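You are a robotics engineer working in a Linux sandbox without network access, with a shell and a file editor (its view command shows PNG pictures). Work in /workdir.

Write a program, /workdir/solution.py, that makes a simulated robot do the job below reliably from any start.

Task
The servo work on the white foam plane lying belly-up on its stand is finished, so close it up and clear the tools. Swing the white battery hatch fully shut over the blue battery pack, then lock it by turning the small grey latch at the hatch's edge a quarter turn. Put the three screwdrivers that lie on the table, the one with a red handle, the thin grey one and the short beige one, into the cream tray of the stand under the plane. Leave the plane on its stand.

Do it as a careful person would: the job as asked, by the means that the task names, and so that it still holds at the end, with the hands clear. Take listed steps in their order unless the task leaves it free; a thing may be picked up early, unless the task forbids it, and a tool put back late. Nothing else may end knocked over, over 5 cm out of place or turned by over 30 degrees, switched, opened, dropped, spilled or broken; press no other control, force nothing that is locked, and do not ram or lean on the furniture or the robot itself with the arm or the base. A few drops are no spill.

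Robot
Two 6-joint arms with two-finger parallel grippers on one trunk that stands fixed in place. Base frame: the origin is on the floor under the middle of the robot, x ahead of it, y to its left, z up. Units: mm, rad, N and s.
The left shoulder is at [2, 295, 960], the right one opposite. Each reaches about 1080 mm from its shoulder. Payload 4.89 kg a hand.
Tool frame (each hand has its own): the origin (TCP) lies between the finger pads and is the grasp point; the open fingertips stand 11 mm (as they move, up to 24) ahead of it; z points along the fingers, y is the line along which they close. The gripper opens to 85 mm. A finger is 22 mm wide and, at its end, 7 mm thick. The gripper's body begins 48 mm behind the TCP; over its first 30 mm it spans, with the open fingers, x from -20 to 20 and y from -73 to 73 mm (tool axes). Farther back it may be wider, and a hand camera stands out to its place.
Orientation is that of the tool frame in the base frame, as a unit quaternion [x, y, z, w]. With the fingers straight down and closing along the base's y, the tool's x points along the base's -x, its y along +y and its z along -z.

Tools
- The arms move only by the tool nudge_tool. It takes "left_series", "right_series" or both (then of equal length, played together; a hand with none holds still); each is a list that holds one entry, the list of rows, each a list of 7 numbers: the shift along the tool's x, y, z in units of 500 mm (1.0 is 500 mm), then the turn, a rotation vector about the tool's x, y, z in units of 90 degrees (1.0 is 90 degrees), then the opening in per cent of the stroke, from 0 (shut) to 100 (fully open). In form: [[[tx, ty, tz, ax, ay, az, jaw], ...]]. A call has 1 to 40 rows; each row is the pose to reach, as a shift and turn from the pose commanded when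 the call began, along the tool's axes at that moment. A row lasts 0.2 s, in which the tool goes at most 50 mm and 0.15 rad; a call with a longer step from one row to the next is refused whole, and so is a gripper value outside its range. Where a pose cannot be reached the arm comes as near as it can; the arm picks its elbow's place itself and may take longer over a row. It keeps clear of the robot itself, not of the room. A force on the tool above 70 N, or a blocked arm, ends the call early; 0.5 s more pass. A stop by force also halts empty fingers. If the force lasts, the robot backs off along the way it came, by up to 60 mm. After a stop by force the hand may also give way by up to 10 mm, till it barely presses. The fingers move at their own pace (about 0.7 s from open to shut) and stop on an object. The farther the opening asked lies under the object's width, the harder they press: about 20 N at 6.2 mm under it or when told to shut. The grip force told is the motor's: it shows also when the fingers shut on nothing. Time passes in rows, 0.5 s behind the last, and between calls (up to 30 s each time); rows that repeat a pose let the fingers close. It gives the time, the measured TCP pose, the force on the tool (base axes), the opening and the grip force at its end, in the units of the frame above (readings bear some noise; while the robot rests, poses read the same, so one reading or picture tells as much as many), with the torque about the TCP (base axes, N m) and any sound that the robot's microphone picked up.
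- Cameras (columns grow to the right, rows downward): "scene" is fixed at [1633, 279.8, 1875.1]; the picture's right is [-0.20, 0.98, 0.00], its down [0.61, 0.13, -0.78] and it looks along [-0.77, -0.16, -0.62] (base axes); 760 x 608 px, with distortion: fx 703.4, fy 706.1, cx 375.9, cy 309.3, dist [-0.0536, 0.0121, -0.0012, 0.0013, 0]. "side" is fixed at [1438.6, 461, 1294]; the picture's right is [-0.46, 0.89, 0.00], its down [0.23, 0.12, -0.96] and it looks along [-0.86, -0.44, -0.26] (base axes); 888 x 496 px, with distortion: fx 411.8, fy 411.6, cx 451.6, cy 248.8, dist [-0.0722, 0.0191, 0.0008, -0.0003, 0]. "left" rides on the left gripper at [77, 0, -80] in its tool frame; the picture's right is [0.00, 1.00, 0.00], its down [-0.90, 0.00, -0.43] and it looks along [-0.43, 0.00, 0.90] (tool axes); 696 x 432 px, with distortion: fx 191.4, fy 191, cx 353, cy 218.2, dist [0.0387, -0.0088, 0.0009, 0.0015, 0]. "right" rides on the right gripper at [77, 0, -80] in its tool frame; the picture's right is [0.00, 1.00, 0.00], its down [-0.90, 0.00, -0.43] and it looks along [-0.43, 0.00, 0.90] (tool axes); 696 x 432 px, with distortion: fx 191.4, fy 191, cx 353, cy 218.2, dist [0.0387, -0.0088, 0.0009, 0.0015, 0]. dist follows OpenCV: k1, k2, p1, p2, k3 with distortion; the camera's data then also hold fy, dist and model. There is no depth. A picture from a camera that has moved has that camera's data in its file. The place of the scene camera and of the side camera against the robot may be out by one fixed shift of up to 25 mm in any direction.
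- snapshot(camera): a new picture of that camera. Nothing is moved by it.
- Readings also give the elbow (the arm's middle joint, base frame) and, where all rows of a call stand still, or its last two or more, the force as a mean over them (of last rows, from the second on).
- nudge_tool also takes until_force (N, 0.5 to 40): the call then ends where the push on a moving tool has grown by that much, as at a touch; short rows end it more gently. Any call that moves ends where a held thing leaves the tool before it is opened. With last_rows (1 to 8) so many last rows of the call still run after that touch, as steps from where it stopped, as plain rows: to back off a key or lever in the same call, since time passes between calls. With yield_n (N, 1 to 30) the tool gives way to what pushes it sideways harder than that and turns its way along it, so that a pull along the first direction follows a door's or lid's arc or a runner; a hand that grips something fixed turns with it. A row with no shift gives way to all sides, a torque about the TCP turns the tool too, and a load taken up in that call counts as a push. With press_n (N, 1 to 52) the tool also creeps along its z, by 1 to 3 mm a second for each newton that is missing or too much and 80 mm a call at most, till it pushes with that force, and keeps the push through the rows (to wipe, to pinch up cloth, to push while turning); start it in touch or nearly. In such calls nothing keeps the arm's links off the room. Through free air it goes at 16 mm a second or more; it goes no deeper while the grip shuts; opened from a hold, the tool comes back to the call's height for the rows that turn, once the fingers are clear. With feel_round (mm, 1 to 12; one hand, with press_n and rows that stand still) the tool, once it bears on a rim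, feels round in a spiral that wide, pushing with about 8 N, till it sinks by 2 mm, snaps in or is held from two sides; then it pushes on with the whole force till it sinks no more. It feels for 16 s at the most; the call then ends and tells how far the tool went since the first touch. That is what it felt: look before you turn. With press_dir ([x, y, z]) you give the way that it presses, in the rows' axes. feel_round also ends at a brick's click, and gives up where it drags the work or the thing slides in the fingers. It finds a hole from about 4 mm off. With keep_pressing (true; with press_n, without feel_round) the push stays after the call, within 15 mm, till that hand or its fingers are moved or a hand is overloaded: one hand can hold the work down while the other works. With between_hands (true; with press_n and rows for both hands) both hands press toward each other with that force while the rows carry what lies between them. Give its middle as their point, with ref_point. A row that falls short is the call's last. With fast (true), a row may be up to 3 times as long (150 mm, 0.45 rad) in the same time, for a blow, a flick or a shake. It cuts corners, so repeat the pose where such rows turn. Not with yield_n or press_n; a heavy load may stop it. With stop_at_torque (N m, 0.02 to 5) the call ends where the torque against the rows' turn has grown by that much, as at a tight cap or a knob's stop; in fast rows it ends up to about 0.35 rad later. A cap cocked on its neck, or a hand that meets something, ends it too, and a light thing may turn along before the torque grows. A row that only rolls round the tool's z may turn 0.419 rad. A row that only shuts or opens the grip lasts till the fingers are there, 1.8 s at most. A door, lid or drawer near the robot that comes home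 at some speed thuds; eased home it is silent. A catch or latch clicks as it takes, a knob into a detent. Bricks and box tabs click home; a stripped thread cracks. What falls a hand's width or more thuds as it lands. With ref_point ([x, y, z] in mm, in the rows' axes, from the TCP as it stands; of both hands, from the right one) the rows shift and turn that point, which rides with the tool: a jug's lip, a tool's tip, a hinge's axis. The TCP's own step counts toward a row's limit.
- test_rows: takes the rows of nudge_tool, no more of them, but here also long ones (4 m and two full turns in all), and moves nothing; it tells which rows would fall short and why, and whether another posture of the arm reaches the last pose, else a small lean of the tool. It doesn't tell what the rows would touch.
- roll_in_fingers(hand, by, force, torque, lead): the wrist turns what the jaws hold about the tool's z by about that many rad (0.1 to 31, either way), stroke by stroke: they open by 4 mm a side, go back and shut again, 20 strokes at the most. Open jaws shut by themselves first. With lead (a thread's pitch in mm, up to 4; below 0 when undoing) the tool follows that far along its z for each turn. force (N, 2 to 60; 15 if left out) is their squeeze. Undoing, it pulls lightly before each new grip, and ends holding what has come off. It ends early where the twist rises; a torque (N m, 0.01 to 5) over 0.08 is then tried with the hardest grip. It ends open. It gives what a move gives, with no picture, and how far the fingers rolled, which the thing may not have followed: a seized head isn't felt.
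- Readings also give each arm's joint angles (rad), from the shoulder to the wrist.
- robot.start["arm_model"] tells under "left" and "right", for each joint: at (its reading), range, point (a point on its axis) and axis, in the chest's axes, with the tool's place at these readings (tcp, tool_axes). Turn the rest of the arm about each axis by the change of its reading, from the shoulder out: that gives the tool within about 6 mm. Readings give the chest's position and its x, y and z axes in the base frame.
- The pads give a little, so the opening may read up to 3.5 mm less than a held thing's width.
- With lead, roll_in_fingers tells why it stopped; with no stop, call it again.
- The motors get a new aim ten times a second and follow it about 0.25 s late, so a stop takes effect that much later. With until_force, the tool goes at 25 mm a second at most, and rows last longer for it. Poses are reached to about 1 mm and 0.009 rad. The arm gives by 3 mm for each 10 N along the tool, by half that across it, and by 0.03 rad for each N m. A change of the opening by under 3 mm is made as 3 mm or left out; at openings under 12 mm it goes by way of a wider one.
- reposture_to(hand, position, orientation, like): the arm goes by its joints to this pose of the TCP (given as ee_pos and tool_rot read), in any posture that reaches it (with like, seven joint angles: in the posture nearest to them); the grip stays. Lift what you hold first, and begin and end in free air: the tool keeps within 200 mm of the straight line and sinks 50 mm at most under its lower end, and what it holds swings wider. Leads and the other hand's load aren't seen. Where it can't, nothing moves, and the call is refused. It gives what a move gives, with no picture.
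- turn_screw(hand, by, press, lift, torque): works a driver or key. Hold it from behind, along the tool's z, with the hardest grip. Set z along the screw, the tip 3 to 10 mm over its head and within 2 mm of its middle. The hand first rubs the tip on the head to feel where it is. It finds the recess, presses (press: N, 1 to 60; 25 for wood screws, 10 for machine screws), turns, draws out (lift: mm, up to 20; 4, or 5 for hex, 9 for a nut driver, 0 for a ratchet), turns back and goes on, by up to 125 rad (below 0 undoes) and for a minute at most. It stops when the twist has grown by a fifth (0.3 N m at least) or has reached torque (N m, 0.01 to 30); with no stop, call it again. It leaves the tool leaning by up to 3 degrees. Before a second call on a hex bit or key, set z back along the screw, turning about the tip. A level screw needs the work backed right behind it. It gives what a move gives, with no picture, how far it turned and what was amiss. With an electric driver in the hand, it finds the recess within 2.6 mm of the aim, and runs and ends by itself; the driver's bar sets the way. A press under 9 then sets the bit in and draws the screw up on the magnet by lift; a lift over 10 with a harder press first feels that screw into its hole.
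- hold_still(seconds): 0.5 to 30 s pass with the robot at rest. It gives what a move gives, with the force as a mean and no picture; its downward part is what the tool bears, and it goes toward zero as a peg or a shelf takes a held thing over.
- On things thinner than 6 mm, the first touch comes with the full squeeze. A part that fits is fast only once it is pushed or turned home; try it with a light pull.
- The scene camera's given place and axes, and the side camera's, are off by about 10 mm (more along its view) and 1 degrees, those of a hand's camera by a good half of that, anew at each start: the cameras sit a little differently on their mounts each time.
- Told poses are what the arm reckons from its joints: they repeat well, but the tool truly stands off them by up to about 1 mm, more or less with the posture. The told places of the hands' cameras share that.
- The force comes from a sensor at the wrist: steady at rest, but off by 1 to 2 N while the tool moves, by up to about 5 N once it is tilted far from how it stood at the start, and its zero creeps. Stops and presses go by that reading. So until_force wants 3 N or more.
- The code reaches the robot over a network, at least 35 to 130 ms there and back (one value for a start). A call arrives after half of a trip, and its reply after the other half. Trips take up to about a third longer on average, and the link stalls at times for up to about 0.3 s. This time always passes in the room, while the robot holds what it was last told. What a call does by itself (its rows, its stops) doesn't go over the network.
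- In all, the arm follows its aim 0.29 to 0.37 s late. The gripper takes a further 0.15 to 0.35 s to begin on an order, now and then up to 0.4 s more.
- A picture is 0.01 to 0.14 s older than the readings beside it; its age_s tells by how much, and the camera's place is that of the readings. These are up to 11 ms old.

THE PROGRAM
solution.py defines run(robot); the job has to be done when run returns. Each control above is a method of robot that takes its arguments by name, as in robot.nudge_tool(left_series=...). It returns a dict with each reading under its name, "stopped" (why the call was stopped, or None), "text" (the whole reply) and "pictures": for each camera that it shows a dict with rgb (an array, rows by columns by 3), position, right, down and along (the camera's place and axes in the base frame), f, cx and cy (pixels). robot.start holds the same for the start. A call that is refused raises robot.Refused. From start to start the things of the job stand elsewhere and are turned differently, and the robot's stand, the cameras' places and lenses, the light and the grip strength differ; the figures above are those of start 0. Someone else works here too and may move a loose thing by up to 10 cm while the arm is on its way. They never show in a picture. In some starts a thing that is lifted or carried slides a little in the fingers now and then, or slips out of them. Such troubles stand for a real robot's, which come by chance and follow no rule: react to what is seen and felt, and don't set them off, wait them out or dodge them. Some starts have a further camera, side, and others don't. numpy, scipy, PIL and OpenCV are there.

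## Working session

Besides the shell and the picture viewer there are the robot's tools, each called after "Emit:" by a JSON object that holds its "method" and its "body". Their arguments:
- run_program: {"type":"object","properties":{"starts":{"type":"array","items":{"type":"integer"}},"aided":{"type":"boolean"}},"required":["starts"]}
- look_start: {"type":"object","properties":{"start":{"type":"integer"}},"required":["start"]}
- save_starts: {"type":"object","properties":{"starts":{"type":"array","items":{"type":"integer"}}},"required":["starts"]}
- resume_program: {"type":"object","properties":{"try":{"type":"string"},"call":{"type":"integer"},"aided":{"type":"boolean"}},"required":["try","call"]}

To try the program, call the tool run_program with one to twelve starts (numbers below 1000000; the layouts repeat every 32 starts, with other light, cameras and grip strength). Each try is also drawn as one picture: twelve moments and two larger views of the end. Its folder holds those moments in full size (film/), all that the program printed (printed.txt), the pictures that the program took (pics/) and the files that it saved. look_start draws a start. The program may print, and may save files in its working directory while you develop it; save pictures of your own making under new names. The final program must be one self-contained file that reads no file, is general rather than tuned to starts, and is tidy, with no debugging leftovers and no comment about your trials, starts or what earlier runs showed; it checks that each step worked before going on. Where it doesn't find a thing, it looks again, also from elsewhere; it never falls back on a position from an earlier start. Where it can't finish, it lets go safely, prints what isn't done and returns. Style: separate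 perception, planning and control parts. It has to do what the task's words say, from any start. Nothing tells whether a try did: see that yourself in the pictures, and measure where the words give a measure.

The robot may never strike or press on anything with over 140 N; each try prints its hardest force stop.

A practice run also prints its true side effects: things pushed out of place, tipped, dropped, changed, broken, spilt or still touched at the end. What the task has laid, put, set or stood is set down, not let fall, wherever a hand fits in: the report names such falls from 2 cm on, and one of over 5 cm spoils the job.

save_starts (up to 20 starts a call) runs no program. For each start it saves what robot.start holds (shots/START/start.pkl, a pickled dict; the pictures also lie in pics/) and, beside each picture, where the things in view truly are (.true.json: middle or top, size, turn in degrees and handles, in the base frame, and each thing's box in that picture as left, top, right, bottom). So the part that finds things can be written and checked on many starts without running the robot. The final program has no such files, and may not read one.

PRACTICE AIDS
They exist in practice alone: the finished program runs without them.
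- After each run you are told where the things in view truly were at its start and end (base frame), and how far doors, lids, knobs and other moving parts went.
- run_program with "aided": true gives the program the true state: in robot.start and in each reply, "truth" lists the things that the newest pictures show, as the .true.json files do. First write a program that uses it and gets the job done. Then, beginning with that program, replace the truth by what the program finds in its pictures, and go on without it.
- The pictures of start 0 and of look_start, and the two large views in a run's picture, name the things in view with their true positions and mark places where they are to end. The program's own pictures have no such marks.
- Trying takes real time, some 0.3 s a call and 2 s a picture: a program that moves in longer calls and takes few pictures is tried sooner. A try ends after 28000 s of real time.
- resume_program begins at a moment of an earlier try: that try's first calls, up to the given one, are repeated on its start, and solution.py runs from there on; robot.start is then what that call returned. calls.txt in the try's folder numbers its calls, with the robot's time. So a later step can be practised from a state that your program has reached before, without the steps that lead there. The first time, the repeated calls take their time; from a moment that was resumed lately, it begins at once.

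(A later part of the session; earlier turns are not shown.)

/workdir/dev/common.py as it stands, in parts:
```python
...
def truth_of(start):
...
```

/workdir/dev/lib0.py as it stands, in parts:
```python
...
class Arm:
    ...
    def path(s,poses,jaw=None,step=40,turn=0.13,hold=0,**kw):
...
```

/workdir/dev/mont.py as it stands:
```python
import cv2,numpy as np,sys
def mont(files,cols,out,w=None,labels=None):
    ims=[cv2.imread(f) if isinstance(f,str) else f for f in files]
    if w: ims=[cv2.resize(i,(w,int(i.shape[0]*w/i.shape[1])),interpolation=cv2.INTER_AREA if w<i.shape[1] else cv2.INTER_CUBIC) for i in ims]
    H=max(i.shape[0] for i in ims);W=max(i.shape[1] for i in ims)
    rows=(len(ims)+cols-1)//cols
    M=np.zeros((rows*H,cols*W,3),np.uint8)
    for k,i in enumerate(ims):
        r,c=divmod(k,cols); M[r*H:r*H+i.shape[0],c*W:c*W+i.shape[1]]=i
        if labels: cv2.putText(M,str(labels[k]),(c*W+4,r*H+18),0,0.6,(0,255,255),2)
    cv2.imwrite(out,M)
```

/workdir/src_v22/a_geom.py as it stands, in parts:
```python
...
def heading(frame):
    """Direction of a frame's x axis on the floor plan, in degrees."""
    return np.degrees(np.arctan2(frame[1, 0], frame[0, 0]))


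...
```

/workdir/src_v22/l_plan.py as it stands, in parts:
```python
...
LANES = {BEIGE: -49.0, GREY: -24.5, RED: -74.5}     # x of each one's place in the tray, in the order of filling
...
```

```bash
cd /workdir; cat src/l_plan.py src/p_hand.py src/q_plane.py
```

```text
# ======================================================================== planning: ways, grasps and places

WIDE_BERTH, LEAST_BERTH = 18.0, 2.0                 # more room than the first is no gain; less than the second won't do
LANES = {BEIGE: -49.0, GREY: -24.5, RED: -74.5}     # x of each one's place in the tray, in the order of filling
YARD = np.array([-60.0, 280.0])                     # in the tray's frame: where the hand has room to turn
HOVER = 85.0                                        # the hand takes its last look from this far over a grasp
CARRY = 16.0                                        # a carried screwdriver passes this far over the tray's rim

# Where along the screwdriver it is held, how thick it is there, and the fingers' opening on the way down.
Hold = namedtuple("Hold", "along width opening")
# The screwdriver's frame on the table, its hold, the TCP in its frame, and its frame in the tray.
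Transfer = namedtuple("Transfer", "lying hold grasp place")


def steps_between(start, end, stride, turn):
    """Poses from start (left out) to end, at most stride (mm) and turn (rad) apart."""
    shift = end[:3, 3] - start[:3, 3]
    twist = Rotation.from_matrix(start[:3, :3].T @ end[:3, :3]).as_rotvec()
    count = int(max(np.linalg.norm(shift) / stride, np.linalg.norm(twist) / turn)) + 1
    shares = np.arange(1, count + 1)[:, None] / count
    return list(pose(start[:3, 3] + shares * shift, start[:3, :3] @ Rotation.from_rotvec(shares * twist).as_matrix()))


def at_height(frame, height):
    return pose((*frame[:2, 3], height), frame[:3, :3])


def room_along(arm, joints, waypoints, obstacles, needed=-np.inf):
    """The arm's least distance from the obstacles on a way; -inf if it is out of reach or leaves less than needed."""
    least = np.inf
    for start, end in zip(waypoints, waypoints[1:]):
        for step in steps_between(start, end, 30, 0.3):
            joints = arm.solve(step, joints)
            least = -np.inf if joints is None else min(least, arm.gaps(joints, obstacles).min())
            if least <= needed:
                return -np.inf
    return least


def roomiest(arm, joints, start, ways, obstacles):
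    """The first of the ways that leaves as wide a berth as its two ends allow, else the one with most room, or None."""
    ends = [arm.gaps(end, obstacles).min() - 1 for end in (joints, arm.reach(ways[0][-1])) if end is not None]
    berth, best, most = min(WIDE_BERTH, *ends), None, min(LEAST_BERTH, ends[0])
    for way in ways:
        room = room_along(arm, joints, [start] + way, obstacles, most)
        if room > most:
            best, most = way, room + 1
            if room >= berth:
                break
    return best


def both_ways_round(start, end):
    """Two ways from start to end: with the tool swung about the vertical by the short way, and by the long way."""
    turn, middle = wrapped(heading(end) - heading(start)), (start[:3, 3] + end[:3, 3]) / 2
    swings = turn, turn - np.copysign(360, turn)
    return [[pose(middle, turned("z", swing / 2) @ start[:3, :3]), end] for swing in swings]


def ways_by_yard(start, goal, yard):
    """Ways that make their turn in the yard, all but a little that keeps the wrist off the end of its range."""
    ways = []
    for early, late in itertools.product((0, 25, -25), repeat=2):
        arrive, leave = pose(yard, turned("z", early) @ start[:3, :3]), pose(yard, turned("z", late) @ goal[:3, :3])
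        ways += [[arrive, *way, goal] for way in both_ways_round(arrive, leave)]
    return ways


def plan_way(arm, joints, start, goal, obstacles, yard=None):
    """Waypoints through free air: straight on, else level and then down, else by way of the yard."""
    heights = sorted([start[2, 3], goal[2, 3]], reverse=True)
    high_start, high_goal = at_height(start, heights[0]), at_height(goal, heights[0])
    ways = both_ways_round(start, goal) + [[high_start, *way, goal] for way in both_ways_round(high_start, high_goal)]
    for height in heights if yard is not None else ():
        ways += ways_by_yard(start, goal, (*yard, height))
    return roomiest(arm, joints, start, ways, obstacles)


def plan_carry(arm, joints, start, goal, obstacles, yard):
    """Waypoints for a held screwdriver: straight up to the goal's height, then level by way of the yard."""
    lifted = at_height(start, goal[2, 3])
    ways = [[lifted, *way] for way in ways_by_yard(lifted, goal, (*yard, goal[2, 3]))]
    return roomiest(arm, joints, start, ways, obstacles)


def holds_of(tool):
    """Ways to hold a screwdriver, each with the room (mm) that it has to gain to be worth taking."""
    width = 2 * tool.radius
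    holds = {Hold(along, width, width + spare): cost + abs(along) / 3
             for along in (0, 9, -9) for spare, cost in ((16, 0), (9, 4))}
    holds[Hold(max(tool.tip - 35, tool.neck + 17), 3.5, 16)] = 14
    return holds


def grasp_of(tool, hold, side, pitch, roll):
    """The TCP in a screwdriver's frame: fingers astride it, with their lowest corner just off the table."""
    rotation = fingers_down(side, pitch, roll)
    corner = 9 * abs(rotation[2, 0]) + (hold.width / 2 + 6) * abs(rotation[2, 1])
    depth = (tool.radius - 2 - corner) / -rotation[2, 2] - fingertip(hold.width)
    return pose((hold.along, 0, 0)) @ pose(rotation[:, 2] * depth, rotation)


def place_of(tool, hold, tray, roll):
    """The screwdriver's frame in its lane, with the part that is held at the end that the plane leaves free."""
    yaw, overhang = (-90, hold.along - tool.butt) if hold.along < tool.neck else (90, tool.tip - hold.along)
    y = min(TRAY_HALF[1] - 14 - overhang, 104)
    return tray @ pose((LANES[tool], y, TRAY_FLOOR + tool.radius), turned("yz", -roll, yaw)) @ pose((-hold.along, 0, 0))


def over_place(transfer, place):
    """The TCP over a place, at the height at which the screwdriver passes over the tray's rim."""
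    return at_height(place @ transfer.grasp, (transfer.place @ transfer.grasp)[2, 3] + CARRY - TRAY_FLOOR)


def plan_transfer(arm, tool, lying, tray, obstacles, neighbours, shunned=()):
    """How to take the screwdriver and lay it in the tray with most room for the arm and the fingers, or None.

    Holds that have failed before are shunned: taken only if the others are much worse.
    """
    def room_at(target, rise):
        joints = arm.reach(target)
        if joints is None:
            return -np.inf
        return min(room_along(arm, joints, [target, target, pose((0, 0, rise)) @ target], obstacles), WIDE_BERTH)

    def passable(transfer):
        taken = lying @ transfer.grasp
        return (plan_way(arm, arm.reach(hub), hub, pose((0, 0, HOVER)) @ taken, obstacles, hub[:2, 3]) and
                plan_carry(arm, arm.reach(taken), taken, over_place(transfer, transfer.place), obstacles, hub[:2, 3]))

    hub = pose(apply(tray, (*YARD, HOVER)), fingers_down(180))
    if arm.reach(hub) is None:
        return None
    options = [(cost + 8 * shunned.count(hold) + 0.35 * abs(pitch) + 1.2 * abs(roll), hold, side, pitch, roll)
               for hold, cost in holds_of(tool).items()
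               for side, pitch, roll in itertools.product((0, 180), range(-20, 31, 5), (0, -6, 6, -12, 12))]
    best, most, near_fingers = None, -np.inf, np.vstack([obstacles, *neighbours])
    for cost, hold, side, pitch, roll in sorted(options):
        if WIDE_BERTH - cost <= most:
            break
        grasp = grasp_of(tool, hold, side, pitch, roll)
        picking = 4 * finger_room(lying @ grasp, hold.opening, near_fingers)
        if picking > max(LEAST_BERTH, most + cost):
            picking = min(picking, room_at(lying @ grasp, HOVER))
        for tilt in (0, 4, -4, 8):
            if picking > max(LEAST_BERTH, most + cost + 0.2 * abs(tilt)):
                transfer = Transfer(lying, hold, grasp, place_of(tool, hold, tray, tilt))
                room = min(picking, room_at(transfer.place @ grasp, CARRY - TRAY_FLOOR))
                if room > max(LEAST_BERTH, most + cost + 0.2 * abs(tilt)) and passable(transfer):
                    best, most = transfer, room - cost - 0.2 * abs(tilt)
    return best


# ======================================================================== control: one hand

class Trouble(Exception):
    """A step could not be done."""


class Hand:
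    """One arm with its gripper and its camera."""

    def __init__(self, robot, side):
        self.robot, self.side = robot, side
        self.arm = ArmModel(robot.start, side)
        self.reading = robot.start
        self.grip = STROKE
        self.mount, self.calibrated, self.open_pictures = TOLD_MOUNT, False, []
        self.obstacles, self.yard = np.zeros((1, 4)), None

    def read(self, name):
        return np.asarray(self.reading[f"{self.side}_{name}"], float)

    def pose(self):
        return pose(self.read("ee_pos"), Rotation.from_quat(self.read("tool_rot")).as_matrix())

    def joints(self):
        return self.read("joint angles")[self.arm.moving]

    def opening(self):
        return float(self.read("opening"))

    def play(self, poses, **options):
        """Run these poses as rows; tells whether the call was stopped."""
        steps = np.linalg.inv(self.pose()) @ np.array(poses)
        twists = Rotation.from_matrix(steps[:, :3, :3]).as_rotvec()
        jaws = np.full(len(steps), 100 * self.grip / STROKE)
        rows = np.column_stack([steps[:, :3, 3] / 500, twists / (np.pi / 2), jaws])
        try:
            self.reading = self.robot.nudge_tool(**{f"{self.side}_series": [rows.tolist()]}, **options)
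        except self.robot.Refused as refusal:
            raise Trouble(f"the {self.side} arm refused a move ({refusal})") from refusal
        return bool(self.reading["stopped"])

    def feel(self, targets, stride=3.0, turn=0.1, **options):
        """Move through the targets till a stop that the options ask for; tells whether one came."""
        poses = [self.pose()]
        for target in targets:
            poses += steps_between(poses[-1], target, stride, turn)
        poses = poses[1:] + [poses[-1]]
        for first in range(0, len(poses), 40):
            rows = poses[first:first + 40]
            if self.play(rows, **options):
                return True
            if np.linalg.norm(self.pose()[:3, 3] - rows[-1][:3, 3]) > 8:
                raise Trouble(f"the {self.side} arm fell short of its aim")
        return False

    def move(self, targets, stride=40.0, exact=False):
        """Move through the targets in free air."""
        if self.feel(targets, stride, 0.14):
            raise Trouble(f"the {self.side} arm was stopped on its way")
        if exact:
            self.settle(targets[-1])

    def settle(self, target):
        """Take out the little by which a move has missed its target."""
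        if np.linalg.norm(self.pose()[:3, 3] - target[:3, 3]) > 0.4:
            self.play([target] * 2)

    def way_to(self, goal):
        """A way to the goal that keeps the arm off what is known to be there, or None."""
        return plan_way(self.arm, self.joints(), self.pose(), goal, self.obstacles, self.yard)

    def travel(self, goal):
        """Go to the goal by a free way."""
        way = self.way_to(goal)
        if way is None:
            raise Trouble(f"the {self.side} arm has no free way")
        self.move(way)

    def rise(self, height, stride=15.0):
        self.move([pose((0, 0, height)) @ self.pose()], stride)

        """Open or shut the fingers where the hand stands; gives the opening that they come to."""
        self.grip = opening
        self.play([self.pose()] * 5)
        return self.opening()

    def snapshot(self):
        """Take a picture; those with open fingers are kept for finding the camera's mount."""
        picture = self.robot.snapshot(camera=self.side)["pictures"][self.side]
        if self.opening() > STROKE - 1:
            self.open_pictures.append(picture)
        return picture

    def look(self):
        return hand_view(self.snapshot(), self.mount, self.opening())

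    def calibrate(self):
        """Find the camera's mount from the pictures taken with open fingers, and give those as views."""
        if not self.open_pictures:
            raise Trouble(f"the {self.side} hand could not take a look")
        mount, fit = find_mount(self.open_pictures, STROKE)
        if fit > 0.25:
            self.mount, self.calibrated = mount, True
        return [hand_view(picture, self.mount, STROKE) for picture in self.open_pictures]


# ======================================================================== control: shutting and locking the hatch

LOOKOUTS = ((500, -170, 1320), (430, -330, 1340), (430, -20, 1330))     # high over the space in front of the robot
ABOVE_BELLY = (0, -10, 135)                                             # in the plane's frame, clear of its wheels
FIN_HEIGHT, FIN_WIDTH = 7.5, 4.0                                        # the latch's fin, where it is pinched


def over(plane, point, yaw):
    """The TCP at a point of the plane's frame, with the fingers toward its belly."""
    return plane @ pose(point, fingers_down(yaw))


def locate_plane(hand):
    """Find the plane from high up, then measure it from nearer. Gives its frame and the near views."""
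    hand.snapshot()
    for lookout in LOOKOUTS:
        for shift, yaw in ((-30, 180), (0, 135), (20, 90)):
            hand.travel(pose(np.add(lookout, (shift, 0, 0)), fingers_down(yaw)))
            hand.snapshot()
        plane, fit = find_plane(hand.calibrate()[-3:])
        if hand.calibrated and fit > 0.25:
            break
    else:
        raise Trouble("the plane was not found")
    hand.obstacles = plane_bulk(plane)
    for point, yaw in (((-35, -5, 135), 150), (ABOVE_BELLY, 220), ((20, -30, 135), 270)):
        hand.travel(over(plane, point, yaw))
        hand.snapshot()
        views = hand.calibrate()[-3:]
        plane, _ = fit_plane(views, plane)
        hand.obstacles = plane_bulk(plane)
    return plane, views


def inspect_belly(hand, plane):
    """Look at the hatch and the latch from close by. Gives the plane's frame, measured anew, and the views."""
    hand.grip = STROKE
    for _ in range(2):
        views = []
        for point, yaw in (((20, 0, 70), 180), ((65, 0, 65), 180), ((35, 10, 80), 270)):
            hand.travel(over(plane, point, yaw))
            views.append(hand.look())
        measured, fit = fit_plane(views, plane, 0.5)
        if fit > 0.2:
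            return measured, views
        hand.travel(over(plane, ABOVE_BELLY, 220))
        plane, _ = locate_plane(hand)
    raise Trouble("the plane was lost from sight")


def swing_hatch(hand, plane, angle):
    """Push the hatch over with the shut fingers and press it home lightly. Gives the height at which it was felt."""
    def pushing(degrees):
        touch = apply(hatch_frame(np.eye(4), degrees), HINGE + (45, 62, 3))
        return over(plane, touch + (0, -11, fingertip(0)), 270)

    overhang = max(HINGE[1] - apply(hatch_frame(np.eye(4), angle), (0, 44, 10))[1], 0)
    behind = pushing(86) @ pose((10 + overhang, 0, 0))
    hand.grip = 0
    hand.move([plane @ at_height(np.linalg.inv(plane) @ behind, 130)])
    hand.move([behind], 20)
    hand.move([pushing(degrees) for degrees in range(86, 12, -5)])
    felt = hand.feel([pushing(12), pushing(-6)], 2, until_force=4)
    height = (np.linalg.inv(plane) @ hand.pose())[2, 3] - fingertip(0)
    hand.move([hand.pose() @ pose((0, 0, -50))])
    return height if felt else None


def shut_hatch(hand, plane, views):
    """Swing the hatch shut. Gives the plane's frame and the close views that show it shut."""
    for _ in range(3):
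        height = swing_hatch(hand, plane, hatch_angle(views, plane))
        plane, views = inspect_belly(hand, plane)
        if height is not None and abs(height) < 5 and hatch_angle(views, plane) < 3:
            return plane, views
    raise Trouble("the hatch would not shut")


def turn_latch(hand, plane, angle):
    """Pinch the latch by its fin and turn it by this angle, so that the tongue lies over the hatch.

    A pinch that is too wide has caught the flat tongue under the fin; one that shuts has passed over the fin.
    """
    def astride(degrees, above):
        return over(plane, (0, 0, above + fingertip(0)), 180 + degrees)

    height, hand.grip = FIN_HEIGHT, 22
    hand.move([astride(angle, 45), astride(angle, 20)], exact=True)
    for _ in range(3):
        if hand.feel([astride(angle, height)], 2, until_force=4):
            break
        excess = hand.set_grip(0) - FIN_WIDTH
        if abs(excess) < 3:
            hand.feel([astride(0.5, height)], 3, 0.06, stop_at_torque=0.2)
            break
        hand.set_grip(22)
        height += 3 * np.sign(excess)
    hand.set_grip(22)
    hand.move([hand.pose() @ pose((0, 0, -40))], 20)


def lock_latch(hand, plane, views):
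    """Give the latch its quarter turn. Gives the plane's frame and the close views that show it locked."""
    for _ in range(3):
        angle = latch_angle(views, plane)
        turn_latch(hand, plane, 90 if angle > 80 else angle)
        plane, views = inspect_belly(hand, plane)
        if latch_angle(views, plane) < 5:
            return plane, views
    raise Trouble("the latch would not turn")


def withdraw(hand, plane):
    """Open the fingers a little, in case they hold the latch, and take the hand up and away from the plane."""
    if hand.grip == 0:
        hand.set_grip(22)
    hand.move([at_height(hand.pose(), max(hand.pose()[2, 3], plane[2, 3] + 80))])
    hand.travel(over(plane, ABOVE_BELLY, 220))
    hand.travel(pose(LOOKOUTS[1], fingers_down(180)))
```

```bash
cd /workdir; cat src/r_tools.py; cat dev/build.py; cat dev/sim.py; cat dev/simshift.py
```

```text
# ======================================================================== control: clearing the screwdrivers away
# Places to look from: a point and the hand's yaw, in the tray's frame.

SURVEY = (((-40, 300, 250), 90), ((-60, 330, 170), 180), ((-60, 300, 150), 135), ((-50, 250, 140), 90))
FARTHER = (((60, 420, 200), 180), ((60, 420, 200), 90), ((-60, 480, 200), 135), ((-120, 300, 120), 180))
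INTO_TRAY = (((-50, 200, 110), 90), ((-30, 170, 70), 90))


class Bench:
    """The left hand's work at the tray, with what it knows of the tray and the table."""

    def __init__(self, hand, plane):
        self.hand, self.plane, self.views, self.neighbours = hand, plane, [], []
        self.to_stow = list(LANES)
        under = levelled(plane) @ pose((26, 30, -310))
        self.set_tray(under @ pose((60, 0, 0)))
        for places in (SURVEY, FARTHER):
            self.look_from(places)
            self.views = hand.calibrate()
            tray, fit = find_tray(self.views, under, (126, 60, 20))
            if hand.calibrated and fit > 0.3:
                self.set_tray(tray)
                return
        raise Trouble("the tray was not found")

    def set_tray(self, tray):
        """Take this as the tray's frame, and tell the hand what to keep clear of."""
        self.tray = tray
        self.hand.obstacles = np.vstack([plane_bulk(self.plane), tray_bulk(tray)])
        self.hand.yard = apply(tray, (*YARD, 0))[:2]

    def look_from(self, places):
        """Views from those of the places that the hand can get to."""
        self.hand.grip, views = STROKE, []
        for point, yaw in places:
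            way = self.hand.way_to(self.tray @ pose(point, fingers_down(yaw)))
            if way is not None:
                self.hand.move(way)
                views.append(self.hand.look())
        return views

    def survey(self, places):
        """Look the table over anew, and follow the tray if it has been moved."""
        self.views = self.look_from(places)
        if len(self.views) > 2:
            tray, fit = find_tray(self.views, self.tray, (108, 108, 0))
            if fit > 0.45 and np.linalg.norm(tray[:3, 3] - self.tray[:3, 3]) > 8:
                self.set_tray(tray)

    def take_stock(self):
        """Look the table over, and note which screwdrivers still lie on it."""
        self.survey(SURVEY[::-1])
        found = find_screwdrivers(LANES, self.views, self.tray)
        self.to_stow = [tool for tool in LANES if tool in found]

    def search(self, tool):
        """Where the screwdriver lies on the table: by the last views, else by new ones from more and more places."""
        found = find_screwdrivers(self.to_stow, self.views, self.tray)
        for places in (SURVEY[::-1], FARTHER):
            if tool not in found:
                self.survey(places)
                found = find_screwdrivers(self.to_stow, self.views, self.tray)
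        self.neighbours = [screwdriver_bulk(other, frame) for other, frame in found.items() if other != tool]
        return found.get(tool)

    def in_tray(self, tool):
        """Look into the tray, if need be from a second place; tells whether the screwdriver lies there."""
        return any(shows_in_tray(tool, view, self.tray) for place in INTO_TRAY for view in self.look_from([place]))

    def approach(self, tool, lying, shunned):
        """Get over the screwdriver, following it if it has been moved. Gives the plan for it, or None if it is gone."""
        hand = self.hand
        hand.grip = STROKE
        for _ in range(4):
            transfer = plan_transfer(hand.arm, tool, lying, self.tray, hand.obstacles, self.neighbours, shunned)
            if transfer is None:
                raise Trouble("the arm has no room to take it")
            hand.travel(pose((0, 0, HOVER)) @ lying @ transfer.grasp)
            x, y, _ = apply(np.linalg.inv(self.tray), lying[:3, 3])
            views, far = ([hand.look(), *self.views], 30) if leans(lying) else ([hand.look()], 160)
            seen = find_screwdriver(tool, views, self.tray, ((x - far, x + far), (y - far, y + far)), leans(lying))
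            if seen is None:
                return None
            shift = np.linalg.norm(apply(seen, (60, 0, 0)) - apply(lying, (60, 0, 0)))
            if shift < 10 and seen[:3, 0] @ lying[:3, 0] > 0.98:
                return transfer._replace(lying=seen)
            lying = seen
        return None

    def holds(self, transfer):
        """Whether the shut fingers stand as far apart as the screwdriver is thick."""
        return self.hand.grip == 0 and max(transfer.hold.width - 5, 1) < self.hand.opening() < transfer.hold.width + 5

    def reach_down(self, transfer):
        """Go down astride the screwdriver, to the table if it lies flat; tells whether the fingers have got there."""
        hand, aim = self.hand, transfer.lying @ transfer.grasp
        hand.set_grip(transfer.hold.opening)
        hand.move([aim @ pose((0, 0, -45))], 15, exact=True)
        if leans(transfer.lying):
            hand.feel([aim], 2.5, until_force=4)
            return (np.linalg.inv(aim) @ hand.pose())[2, 3] > -6
        felt = hand.feel([aim @ pose((0, 0, 12))], 2.5, until_force=4)
        depth = (np.linalg.inv(aim) @ hand.pose())[2, 3] - 3
        if not felt or depth < -5.5:
            return False
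        self.set_tray(pose((0, 0, depth * aim[2, 2])) @ self.tray)
        hand.move([aim @ pose((0, 0, depth))])
        return True

    def carry(self, transfer, place):
        """Carry the screwdriver low, by way of the yard, to over the place; tells whether it is still held."""
        hand, goal = self.hand, over_place(transfer, place)
        way = plan_carry(hand.arm, hand.joints(), hand.pose(), goal, hand.obstacles, hand.yard)
        if way is None:
            raise Trouble("the arm has no free way with it")
        for leg, stride in ((way[:1], 12), (way[1:-1], 15), (way[-1:], 25)):
            stopped = hand.feel(leg, stride, 0.14)
            if not self.holds(transfer):
                return False
            if stopped:
                raise Trouble("the arm was stopped while carrying it")
        hand.settle(goal)
        return self.holds(transfer)

    def lower(self, transfer, place):
        """Lower the screwdriver till it meets something; tells whether that is what it is to lie on."""
        hand, aim = self.hand, place @ transfer.grasp
        felt = hand.feel([pose((0, 0, -10)) @ aim], 2, until_force=3.5)
        return felt and hand.pose()[2, 3] - aim[2, 3] < 16

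    def let_go(self):
        """Open the fingers just enough, draw them up and take the hand to the yard."""
        hand = self.hand
        if hand.grip == 0 and hand.opening() > 1:
            hand.set_grip(hand.opening() + 5)
        hand.rise(max(self.tray[2, 3] + CARRY + 8 + fingertip(0) - hand.pose()[2, 3], 10), 12)
        here = hand.pose()
        leads = ([pose((*hand.yard, here[2, 3] + 25), turned("z", swing) @ here[:3, :3])] for swing in (0, 25, -25))
        hand.move(roomiest(hand.arm, hand.joints(), here, list(leads), hand.obstacles) or [here])

    def move_over(self, transfer):
        """Grip the screwdriver and lay it in the tray or, if it does not go in, back; tells whether it went in."""
        self.hand.set_grip(0)
        if self.holds(transfer) and self.carry(transfer, transfer.place) and self.lower(transfer, transfer.place):
            return True
        if self.holds(transfer) and self.carry(transfer, transfer.lying):
            self.lower(transfer, transfer.lying)
        return False

    def stow(self, tool):
        """Put the screwdriver into the tray, taking it anew if it has been moved or has slipped from the fingers."""
        shunned = []
        for _ in range(8):
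            lying = self.search(tool)
            if lying is None:
                if self.in_tray(tool):
                    break
                raise Trouble("it was not found")
            transfer = self.approach(tool, lying, shunned)
            if transfer is not None:
                down = self.reach_down(transfer)
                laid = down and self.move_over(transfer)
                self.let_go()
                if laid and self.in_tray(tool):
                    break
                if not down:
                    shunned.append(transfer.hold)
            self.views = []
        else:
            raise Trouble("it could not be held")
        self.to_stow.remove(tool)

    def back_out(self):
        """After trouble: set down what the fingers hold, where they are, and take the hand up."""
        hand = self.hand
        if hand.grip == 0 and hand.opening() > 1:
            hand.feel([at_height(hand.pose(), self.tray[2, 3] + TABLE)], 2, until_force=3.5)
        self.let_go()


# ======================================================================== the job

def attempt(undone, what, step, *arguments):
    """Run a step and give its result; if it fails, note what is not done and give None."""
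    try:
        return step(*arguments)
    except Trouble as trouble:
        undone.append(f"{what}: {trouble}")
        return None


def close_up(hand, undone):
    """Shut and lock the hatch. Gives the plane's frame, or None if the plane was not found."""
    located = attempt(undone, "shutting and locking the hatch", locate_plane, hand)
    if located is None:
        return None
    shut = attempt(undone, "shutting and locking the hatch", shut_hatch, hand, *located)
    locked = shut and attempt(undone, "locking the hatch", lock_latch, hand, *shut)
    plane, _ = locked or shut or located
    attempt(undone, "taking the right hand away", withdraw, hand, plane)
    return plane


def clear_tools(hand, plane, undone):
    """Put each screwdriver into the tray; then look the table over, and see to any that still lies there."""
    bench = attempt(undone, "putting the screwdrivers into the tray", Bench, hand, plane)
    if bench is None:
        return
    troubles = {}
    for _ in range(2):
        for tool in list(bench.to_stow):
            troubles[tool] = []
            attempt(troubles[tool], f"putting the {tool.name} into the tray", bench.stow, tool)
            if troubles[tool]:
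                attempt(troubles[tool], "letting go", bench.back_out)
        attempt(undone, "looking the table over", bench.take_stock)
        if not bench.to_stow:
            break
    for tool, lines in troubles.items():
        if lines or tool in bench.to_stow:
            undone += lines or [f"putting the {tool.name} into the tray: it still lies on the table"]


def run(robot):
    """Do the job, and print what is not done."""
    undone = []
    plane = close_up(Hand(robot, "right"), undone)
    if plane is None:
        undone.append("putting the screwdrivers into the tray: the stand was not found")
    else:
        clear_tools(Hand(robot, "left"), plane, undone)
    for line in undone:
        print("Not done:", line)
    if not undone:
        print("The hatch is shut and locked, and the three screwdrivers lie in the tray.")
import glob,sys
parts=[open(f).read() for f in sorted(glob.glob('/workdir/src/[0a-z]_*.py'))]
txt=''.join(parts)
for extra in sys.argv[1:]: txt+='\n\n'+open(extra).read()
open('/workdir/solution.py','w').write(txt)
"""Kinematics-only stand-in: runs Bench.stow with true poses in place of perception."""
from common import *
import multiprocessing as mp
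def NOTE(*a): pass
import common; common.NOTE=NOTE
class SimHand(Hand):
    def __init__(s,st,side):
        s.side=side; s.arm=ArmModel(st,side); s.q=s.arm.rest.copy(); s.grip=STROKE; s.obstacles=np.zeros((1,4)); s.yard=None; s.p=s.arm.tool.copy(); s.worst=(99,0); s.held=0; s.rows=0; s.floor=None; s.mount=TOLD_MOUNT; s.reading=None
    def pose(s): return s.p
    def joints(s): return s.q
    def opening(s): return max(s.grip,s.held)
    def play(s,poses,**o):
        for p in poses:
            q=s.arm.solve(p,s.q)
            if q is None: return False
            s.q,s.p=q,p; s.rows+=1
            g=s.arm.gaps(q,s.obstacles)
            if g.min()<s.worst[0]: s.worst=(round(g.min(),1),int(g.argmin()))
            if o and s.floor(p): return True
        return False
    def look(s): return None
    def calibrate(s): return []
def trial(job):
    start,tool,shift=job[:3]
    st=pickle.load(open(f'/workdir/shots/{start}/start.pkl','rb')); tr=truth_of(start)
    if len(job)>3:
        c=pose(tr['tray'][:3,3]); M=pose((*job[3][:2],0))@c@pose(rotation=turned('z',job[3][2]))@np.linalg.inv(c); tr={k:M@v for k,v in tr.items()}
    T=tr['tray']
    if shift is not None: tr[tool]=pose(T[:3,:3]@np.r_[shift,0])@tr[tool]
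    hand=SimHand(st,'left'); state={'in':set()}
    common.find_tray=lambda *a:(T,0.7)
    common.find_screwdriver=lambda t,*a:None if t in state['in'] else tr[t]
    common.shows_in_tray=lambda t,*a:state['in'].add(t) or True
    pt=common.plan_transfer
    def planning(*a):
        t=pt(*a); state['t']=t
        if t: hand.held=t.hold.width
        return t
    common.plan_transfer=planning
    def floor(p):
        t=state['t']
        return p[2,3]<((t.place if hand.grip==0 else t.lying)@t.grasp)[2,3]-(0 if hand.grip==0 else 2)
    hand.floor=floor; out=[]; t0=time.time()
    try:
        b=Bench(hand,tr['plane'])
        for t in LANES:
            if shift is None or t==tool:
                b.stow(t); out.append(' '.join('%g'%round(x) for x in common.PLAN))
    except Trouble as e: out.append('FAIL '+str(e))
    common.plan_transfer=pt
    return out,hand.worst,round(time.time()-t0,1)
if __name__=='__main__':
    with mp.Pool(os.cpu_count()) as pool:
        for s,r in enumerate(pool.map(trial,[(s,None,None) for s in range(32)])): print(s,' | '.join(r[0]),float(r[1][0]),r[1][1],r[2])
from sim import *
if __name__=='__main__':
    start=int(sys.argv[1]); tool={'b':BEIGE,'g':GREY,'r':RED}[sys.argv[2]]
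    g=list(range(-100,101,20))
    jobs=[(start,tool,(x,y)) for y in g[::-1] for x in g if x*x+y*y<=100**2]
    with mp.Pool(2) as pool: R=dict(zip([j[2] for j in jobs],pool.map(trial,jobs,1)))
    tr=truth_of(start); L=np.linalg.inv(tr['tray'])@tr[tool]
    print(start,tool.name,L[:3,3],heading(L),'max time',max(r[2] for r in R.values()))
    print('     '+''.join('%6d'%(L[0,3]+x) for x in g))
    for y in g[::-1]:
        row=''
        for x in g:
            if (x,y) not in R: row+='      '; continue
            o,w,t=R[x,y]
            row+='%6s'%('F'+o[0][5:8] if o[-1].startswith('FAIL') else '%.0f'%w[0])
        print('%5d'%(L[1,3]+y)+row)
    print(set(o[0][-1] for o in R.values() if o[0][-1].startswith('FAIL')))
```

```bash
cd /workdir; ls runs/024_start12 runs/024_start12/film; cat runs/024_start12/printed.txt | cut -c1-220 | tail -40; cat dev/common.py; cat dev/trace.py; cat dev/drop2.py; nproc
```

```text
runs/024_start12:
calls.txt
film
film.png
notes.txt
pics
printed.txt
solution.py

runs/024_start12/film:
00_0s.png
01_29s.png
02_40s.png
03_63s.png
04_87s.png
05_102s.png
06_117s.png
07_146s.png
08_179s.png
09_204s.png
10_236s.png
11_269s.png
['putting the short beige screwdriver into the tray: the arm has no room to take it']
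import sys,pickle,json,glob,time,os
sys.path.insert(0,'/workdir/dev')
for f in sorted(glob.glob('/workdir/src/[a-y]_*.py')): exec(compile(open(f).read(),f,'exec'))
from mont import mont
np.set_printoptions(suppress=True,linewidth=200,precision=2)
def loadrun(d,cam):
    out={}
    for f in sorted(glob.glob(f'{d}/pics/*_{cam}.png')):
        p=json.load(open(f[:-3]+'json')); p['rgb']=cv2.imread(f)[...,::-1].copy(); out[int(f.split('/')[-1].split('_')[0])]=p
    return out
def mview(p,mount):
    v=View(p); v.pose=v.told@np.linalg.inv(TOLD_MOUNT)@mount; return v
def showmount(m):
    D=np.linalg.inv(TOLD_MOUNT)@m
    return np.r_[m[:3,3],np.degrees(Rotation.from_matrix(D[:3,:3]).as_rotvec())]
_y=unit([43,248,6]); _x=unit([0.984,-0.1735,-0.047]); _z=unit(np.cross(_x,_y)); _x=np.cross(_y,_z)
P6=pose([649.3,-89,1126],np.c_[_x,_y,_z])
def ortho(v,F,xr,yr,z,res,grid=None):
    xs=np.arange(xr[0],xr[1],res); ys=np.arange(yr[1],yr[0],-res)
    X,Y=np.meshgrid(xs,ys); u,w=v.project(F,np.c_[X.ravel(),Y.ravel(),np.full(X.size,z)])
    im=np.clip(cv2.remap(v.rgb[...,::-1].copy(),u.reshape(X.shape),w.reshape(X.shape),cv2.INTER_CUBIC),0,255).astype(np.uint8)
    if grid:
        o=im.copy()
        for g in np.arange(np.ceil(xr[0]/grid)*grid,xr[1],grid):
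            c=int(round((g-xr[0])/res)); cv2.line(o,(c,0),(c,len(ys)),(0,200,0),1)
            for t in (im,o): cv2.putText(t,'%g'%g,(c+2,len(ys)-4),0,0.4,(0,0,255),1)
        for g in np.arange(np.ceil(yr[0]/grid)*grid,yr[1],grid):
            c=int(round((yr[1]-g)/res)); cv2.line(o,(0,c),(len(xs),c),(0,200,0),1)
            for t in (im,o): cv2.putText(t,'%g'%g,(2,c-2),0,0.4,(0,0,255),1)
        im=cv2.addWeighted(im,0.6,o,0.4,0)
    return im
def draw(v,F,pts,k=2,col=(0,0,255),im=None,r=1):
    if im is None: im=cv2.resize(v.rgb[...,::-1].astype(np.uint8),None,fx=k,fy=k,interpolation=cv2.INTER_CUBIC)
    for u in zip(*v.project(F,pts)):
        if abs(u[0])<5000 and abs(u[1])<5000: cv2.circle(im,tuple(np.round((np.array(u)+.5)*k-.5).astype(int).tolist()),r,col,-1)
    return im
def dev(F,G=None):
    D=np.linalg.inv(P6 if G is None else G)@F; return np.r_[D[:3,3],np.degrees(Rotation.from_matrix(D[:3,:3]).as_rotvec())]
LOG=[];COL=[];PLAN=[]
OFF={'flat screwdriver':(RED,-38),'fine screwdriver':(GREY,-45),'pocket screwdriver':(BEIGE,-25)}
def truth_of(start):
    d={}
    for f in glob.glob(f'/workdir/shots/{start%32}/pics/*.true.json'):
        for t in json.load(open(f))['things']: d[t['name']]=t
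    out={OFF[n][0]:pose((*d[n]['centre'][:2],760+OFF[n][0].radius-0.5),turned('z',d[n]['yaw']))@pose((OFF[n][1],0,0)) for n in OFF if n in d}
    sh=(-35.4,35.4,0) if start%32 in (3,7,8,10,14,22,30) else (0,0,0)
    out['plane']=pose(sh)@P6@displaced([0,0,0,0,0.1,-0.25]); out['tray']=pose(sh)@pose((741,-71.5,814),turned('z',-11.6))
    return out

def _f(a):
    if isinstance(a,np.ndarray) and a.shape==(4,4): return '[%.1f %.1f %.1f yaw %.1f]'%(*a[:3,3],heading(a))
    if isinstance(a,Screwdriver): return a.name
    if isinstance(a,(float,np.floating)): return '%.2f'%a
    return str(a)
def NOTE(*a): print(*[_f(x) for x in a])

def rundata(d,side='left'):
    """[(key, picture, opening)], mount"""
    pics=loadrun(d,side); ks=sorted(pics)[1:]
    ops=[float(l.split()[2]) for l in open(d+'/snaps.txt') if l.startswith(side)]
    L=[(k,pics[k],o) for k,o in zip(ks,ops)]
    f=f'/tmp/mount_{d.replace("/","_")}_{side}.npy'
    if not os.path.exists(f): np.save(f,find_mount([p for k,p,o in L[:4 if side=='left' else 6]],STROKE)[0])
    return L,np.load(f)
def noted_tray(d):
    for l in open(d+'/notes.txt'):
        if l.startswith('tray ['):
            w=l.replace('[',' ').replace(']',' ').split(); return pose([float(x) for x in w[1:4]],turned('z',float(w[5])))
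np.set_printoptions(suppress=True,linewidth=220,precision=1)
def _where(b,f): return 'None' if f is None else '%s slope %.0f yaw %.0f'%((np.linalg.inv(b.tray)@f)[:3,3].round(),np.degrees(np.arcsin(f[2,0])),heading(f))
def NOTE(*a):
    with open('notes.txt','a') as f: print(*[x.name.split()[-2] if isinstance(x,Screwdriver) else x for x in a],file=f)
def _wrap(name,fmt):
    g=getattr(Bench,name)
    def w(self,*a):
        try: r=g(self,*a)
        except Trouble as e: NOTE(self.hand.reading['clock'],name,'TROUBLE',e); raise
        NOTE(self.hand.reading['clock'],name,*fmt(self,a,r)); return r
    setattr(Bench,name,w)
_wrap('search',lambda b,a,r:(a[0],_where(b,r)))
_wrap('approach',lambda b,a,r:(None,) if r is None else (_where(b,r.lying),r.hold,'lean %.0f'%np.degrees(np.arccos(-(r.lying@r.grasp)[2,2]))))
_wrap('reach_down',lambda b,a,r:(r,))
_wrap('move_over',lambda b,a,r:(r,b.hand.opening()))
_wrap('in_tray',lambda b,a,r:(a[0],r))
_wrap('take_stock',lambda b,a,r:tuple(b.to_stow))
# dev only: lets go of each screwdriver once, at a given tray y on the last leg; skips the hatch
DROPS={BEIGE:185,GREY:225,RED:200}
_carry=Bench.carry
def carry(self,transfer,place):
    tool=[t for t in LANES if abs(2*t.radius-transfer.hold.width)<0.1]
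    y=DROPS.pop(tool[0],None) if tool else None
    if y is None: return _carry(self,transfer,place)
    hand=self.hand; goal=over_place(transfer,place)
    way=plan_carry(hand.arm,hand.joints(),hand.pose(),goal,hand.obstacles,hand.yard)
    hand.feel(way[:-1],25,0.14)
    poses=steps_between(hand.pose(),goal,25,0.14)+[goal]*3
    steps=np.linalg.inv(hand.pose())@np.array(poses); tw=Rotation.from_matrix(steps[:,:3,:3]).as_rotvec()
    ys=(np.linalg.inv(self.tray)@np.array(poses))[:,1,3]
    rows=np.column_stack([steps[:,:3,3]/500,tw/(np.pi/2),np.where(ys<y,36,0)])
    hand.reading=hand.robot.nudge_tool(left_series=[rows.tolist()]); hand.set_grip(0); NOTE('DROPPED',tool[0],y)
    for t in hand.robot.snapshot(camera='scene').get('truth',[]):
        if 'screwdriver' in t['name']: NOTE('   truth',t['name'],apply(np.linalg.inv(self.tray),t['centre']).round(),t['yaw'])
    return False
Bench.carry=carry
def run(robot):
    r=np.random.default_rng(int(abs(robot.start['left_ee_pos'][0])*10))
    DROPS.update({BEIGE:r.uniform(135,185),GREY:r.uniform(125,190),RED:r.uniform(125,190)})
    t={x['name']:x for x in robot.start['truth']}; c=t['hatch latch']['pivot'] if 'hatch latch' in t else None
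    sh=(-35.4,35.4,0) if t['parts tray']['centre'][0]<720 else (0,0,0)
    _y=unit([43,248,6]); _x=unit([0.984,-0.1735,-0.047]); _z=unit(np.cross(_x,_y)); _x=np.cross(_y,_z)
    plane=pose(sh)@pose([649.3,-89,1126],np.c_[_x,_y,_z])
    h=Hand(robot,'right'); h.travel(pose(LOOKOUTS[1],fingers_down(180)))
    undone=[]; clear_tools(Hand(robot,'left'),plane,undone); print(undone)
2
```

View /workdir/runs/024_start12/film.png

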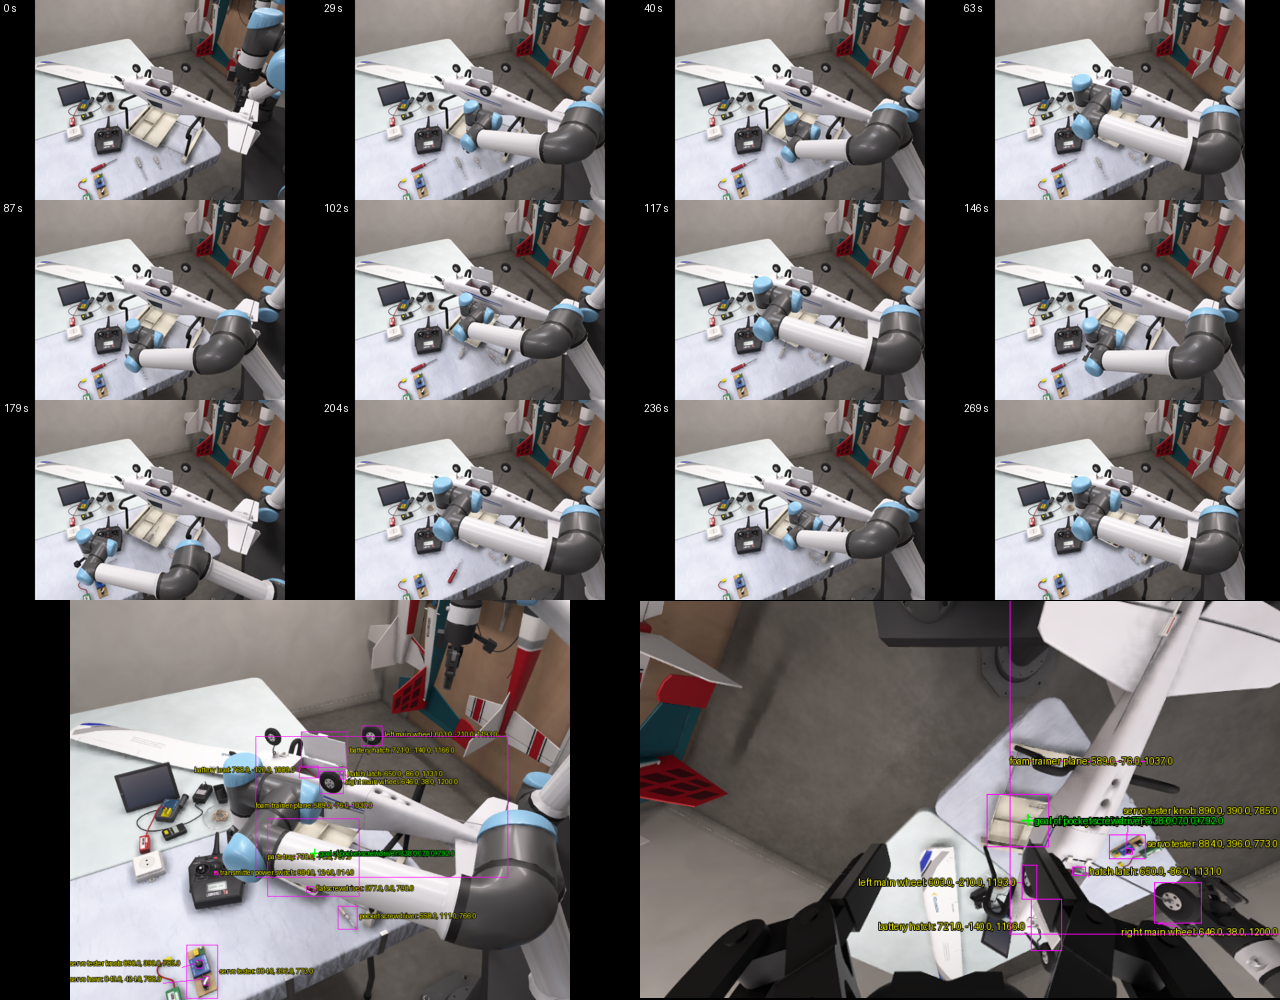

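```bash
cd /workdir; cat runs/024_start12/notes.txt; sed -i 's/s.mount=TOLD_MOUNT; s.reading=None/s.mount=TOLD_MOUNT; s.reading=None; s.calibrated=True/' dev/sim.py; python3 - <<'E'
import sys; sys.path.insert(0,'dev')
from common import *
for s in range(32):
    tr=truth_of(s); I=np.linalg.inv(tr['tray'])
    print(s,*['%s %s %4.0f |'%(t.name[:5],(I@tr[t])[:2,3].round(),heading(I@tr[t])) for t in LANES])
E
```

```text
14.6 search beige [-126.  199.  -48.] slope 0 yaw 135
28.7 approach [-125.  198.  -48.] slope 0 yaw 135 Hold(along=0, width=13.0, opening=29.0) lean 10
40.2 reach_down True
42.6 move_over False 0.0
56.9 search beige [-194.  131.  -48.] slope 0 yaw 141
56.9 approach TROUBLE the arm has no room to take it
64.4 search grey [-49. 267. -46.] slope 0 yaw 135
75.2 approach [-49. 268. -46.] slope 0 yaw 135 Hold(along=0, width=16.6, opening=32.6) lean 5
86.7 reach_down True
DROPPED grey 187.34026536578665
   truth flat screwdriver [108. 383. -45.] -130.0
   truth fine screwdriver [-33. 173. -12.] -94.0
   truth pocket screwdriver [-215.  142.  -49.] 141.0
102.0 move_over False 3.8
116.8 search grey [-37. 210. -32.] slope 31 yaw -95
128.8 approach [-37. 210. -32.] slope 32 yaw -95 Hold(along=0, width=16.6, opening=32.6) lean 37
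138.4 reach_down True
154.6 move_over True 17.8
162.1 in_tray grey True
162.1 search red [128. 417. -44.] slope 0 yaw -131
168.3 approach [127. 416. -44.] slope 0 yaw -130 Hold(along=-9, width=20.0, opening=36.0) lean 0
179.7 reach_down True
DROPPED red 179.74581754011075
   truth flat screwdriver [-75. 180. -13.] -102.0
   truth fine screwdriver [-26.  59. -18.] -102.0
   truth pocket screwdriver [-215.  142.  -49.] 141.0
191.6 move_over False 0.7
204.1 search red [-71. 358. -44.] slope 0 yaw -94
208.4 approach [-71. 357. -44.] slope 0 yaw -94 Hold(along=0, width=20.0, opening=36.0) lean 5
219.9 reach_down True
235.6 move_over True 22.0
243.8 in_tray red True
253.6 take_stock beige
253.6 search beige [-194.  131.  -48.] slope 0 yaw 141
253.6 approach TROUBLE the arm has no room to take it
269.2 take_stock beige
0 short [-126.  199.]  147 | thin  [-48. 268.]  147 | red s [-47. 397.]  129 |
1 short [-126.  199.]  147 | thin  [-48. 268.]  147 | red s [-73. 418.]  -42 |
2 short [-126.  199.]  147 | thin  [-48. 268.]  147 | red s [-32. 411.]  -25 |
3 short [-126.  199.]  147 | thin  [-47. 267.]  147 | red s [-15. 366.]  107 |
4 short [-126.  199.]  147 | thin  [-48. 268.]  147 | red s [ 23. 427.]  -44 |
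5 short [-126.  199.]  147 | thin  [-48. 268.]  147 | red s [ -8. 341.]    4 |
6 short [-126.  199.]  147 | thin  [-48. 268.]  147 | red s [-13. 350.]   18 |
7 short [-126.  199.]  147 | thin  [-47. 267.]  147 | red s [-39. 345.]   -0 |
8 short [-126.  199.]  147 | thin  [-47. 267.]  147 | red s [-33. 401.] -178 |
9 short [-126.  199.]  147 | thin  [-48. 268.]  147 | red s [-32. 372.]  109 |
10 short [-126.  199.]  147 | thin  [-47. 267.]  147 | red s [-84. 390.]   15 |
11 short [-126.  199.]  147 | thin  [-48. 268.]  147 | red s [-21. 385.]  -43 |
12 short [-126.  199.]  147 | thin  [-48. 268.]  147 | red s [125. 417.] -118 |
13 short [-126.  199.]  147 | thin  [-48. 268.]  147 | red s [134. 440.] -125 |
14 short [-126.  199.]  147 | thin  [-47. 267.]  147 | red s [-82. 473.]  -16 |
15 short [-126.  199.]  147 | thin  [-48. 268.]  147 | red s [-70. 371.]  -22 |
16 short [-126.  199.]  147 | thin  [-48. 268.]  147 | red s [ 42. 418.]  164 |
17 short [-126.  199.]  147 | thin  [-48. 268.]  147 | red s [-11. 399.]   -7 |
18 short [-126.  199.]  147 | thin  [-48. 268.]  147 | red s [-23. 347.]  137 |
19 short [-126.  199.]  147 | thin  [-48. 268.]  147 | red s [-99. 407.]  -37 |
20 short [-126.  199.]  147 | thin  [-48. 268.]  147 | red s [-33. 371.]  137 |
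21 short [-126.  199.]  147 | thin  [-48. 268.]  147 | red s [-121.  412.]  -22 |
22 short [-126.  199.]  147 | thin  [-47. 267.]  147 | red s [-54. 452.] -102 |
23 short [-126.  199.]  147 | thin  [-48. 268.]  147 | red s [ 37. 317.]  152 |
24 short [-126.  199.]  147 | thin  [-48. 268.]  147 | red s [-10. 428.]  -37 |
25 short [-126.  199.]  147 | thin  [-48. 268.]  147 | red s [-72. 427.]  -66 |
26 short [-126.  199.]  147 | thin  [-48. 268.]  147 | red s [ 62. 356.] -169 |
27 short [-126.  199.]  147 | thin  [-48. 268.]  147 | red s [-58. 379.]   91 |
28 short [-126.  199.]  147 | thin  [-48. 268.]  147 | red s [ 65. 398.]  152 |
29 short [-126.  199.]  147 | thin  [-48. 268.]  147 | red s [-95. 412.]  -47 |
30 short [-126.  199.]  147 | thin  [-47. 267.]  147 | red s [ -7. 390.]   -1 |
31 short [-126.  199.]  147 | thin  [-48. 268.]  147 | red s [-16. 407.]  -70 |
```

```bash
cd /workdir/dev; time python3 simshift.py 12 b; time python3 simshift.py 3 b
```

```text
12 short beige screwdriver [-125.82  198.58  -48.  ] 146.6 max time 2.5
       -225  -205  -185  -165  -145  -125  -105   -85   -65   -45   -25
  298                                  26                              
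  278                17    17    17    17    17  Fthe  Fthe            
  258          17    17    17    17    17    17    17  Fthe  Fthe      
  238          17    17    17    17    17    17    17    17  Fthe      
  218          16    16    16    15    17    17    17    17    17      
  198    10     9     8     8    18    14     8     8     8    12    12
  178           9     9    14    16     9    10    25    17    17      
  158          21    10     8     9    20    20    19    19    16      
  138        Fthe     4     7     8    13    13    12    12  Fthe      
  118              Fthe  Fthe     4     5     9     5  Fthe            
   98                                Fthe                              
{'FAIL the arm has no room to take it'}
3 short beige screwdriver [-125.55  199.25  -48.  ] 146.6 max time 4.3
       -225  -205  -185  -165  -145  -125  -105   -85   -65   -45   -25
  299                                  11                              
  279                17    17    17    17     8  Fthe  Fthe            
  259          17    17    17    17    17    17    17  Fthe  Fthe      
  239          17    17    17    17    17    17    17    17  Fthe      
  219          17    16    15     9    21    17    17    17     8      
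  199     8     8     8     8    10    17    13    14    12    12     8
  179           9     3    14    10    16    10    20    20    17      
  159          11     3     7     9    18    16    15    14    16      
  139        Fthe     4     7     8    12    11     9     8  Fthe      
  119              Fthe  Fthe     3     2    10    11  Fthe            
   99                                Fthe                              
{'FAIL the arm has no room to take it'}
real	0m42.964s
user	1m23.706s
sys	0m0.333s

real	0m54.703s
user	1m47.107s
sys	0m0.254s
```

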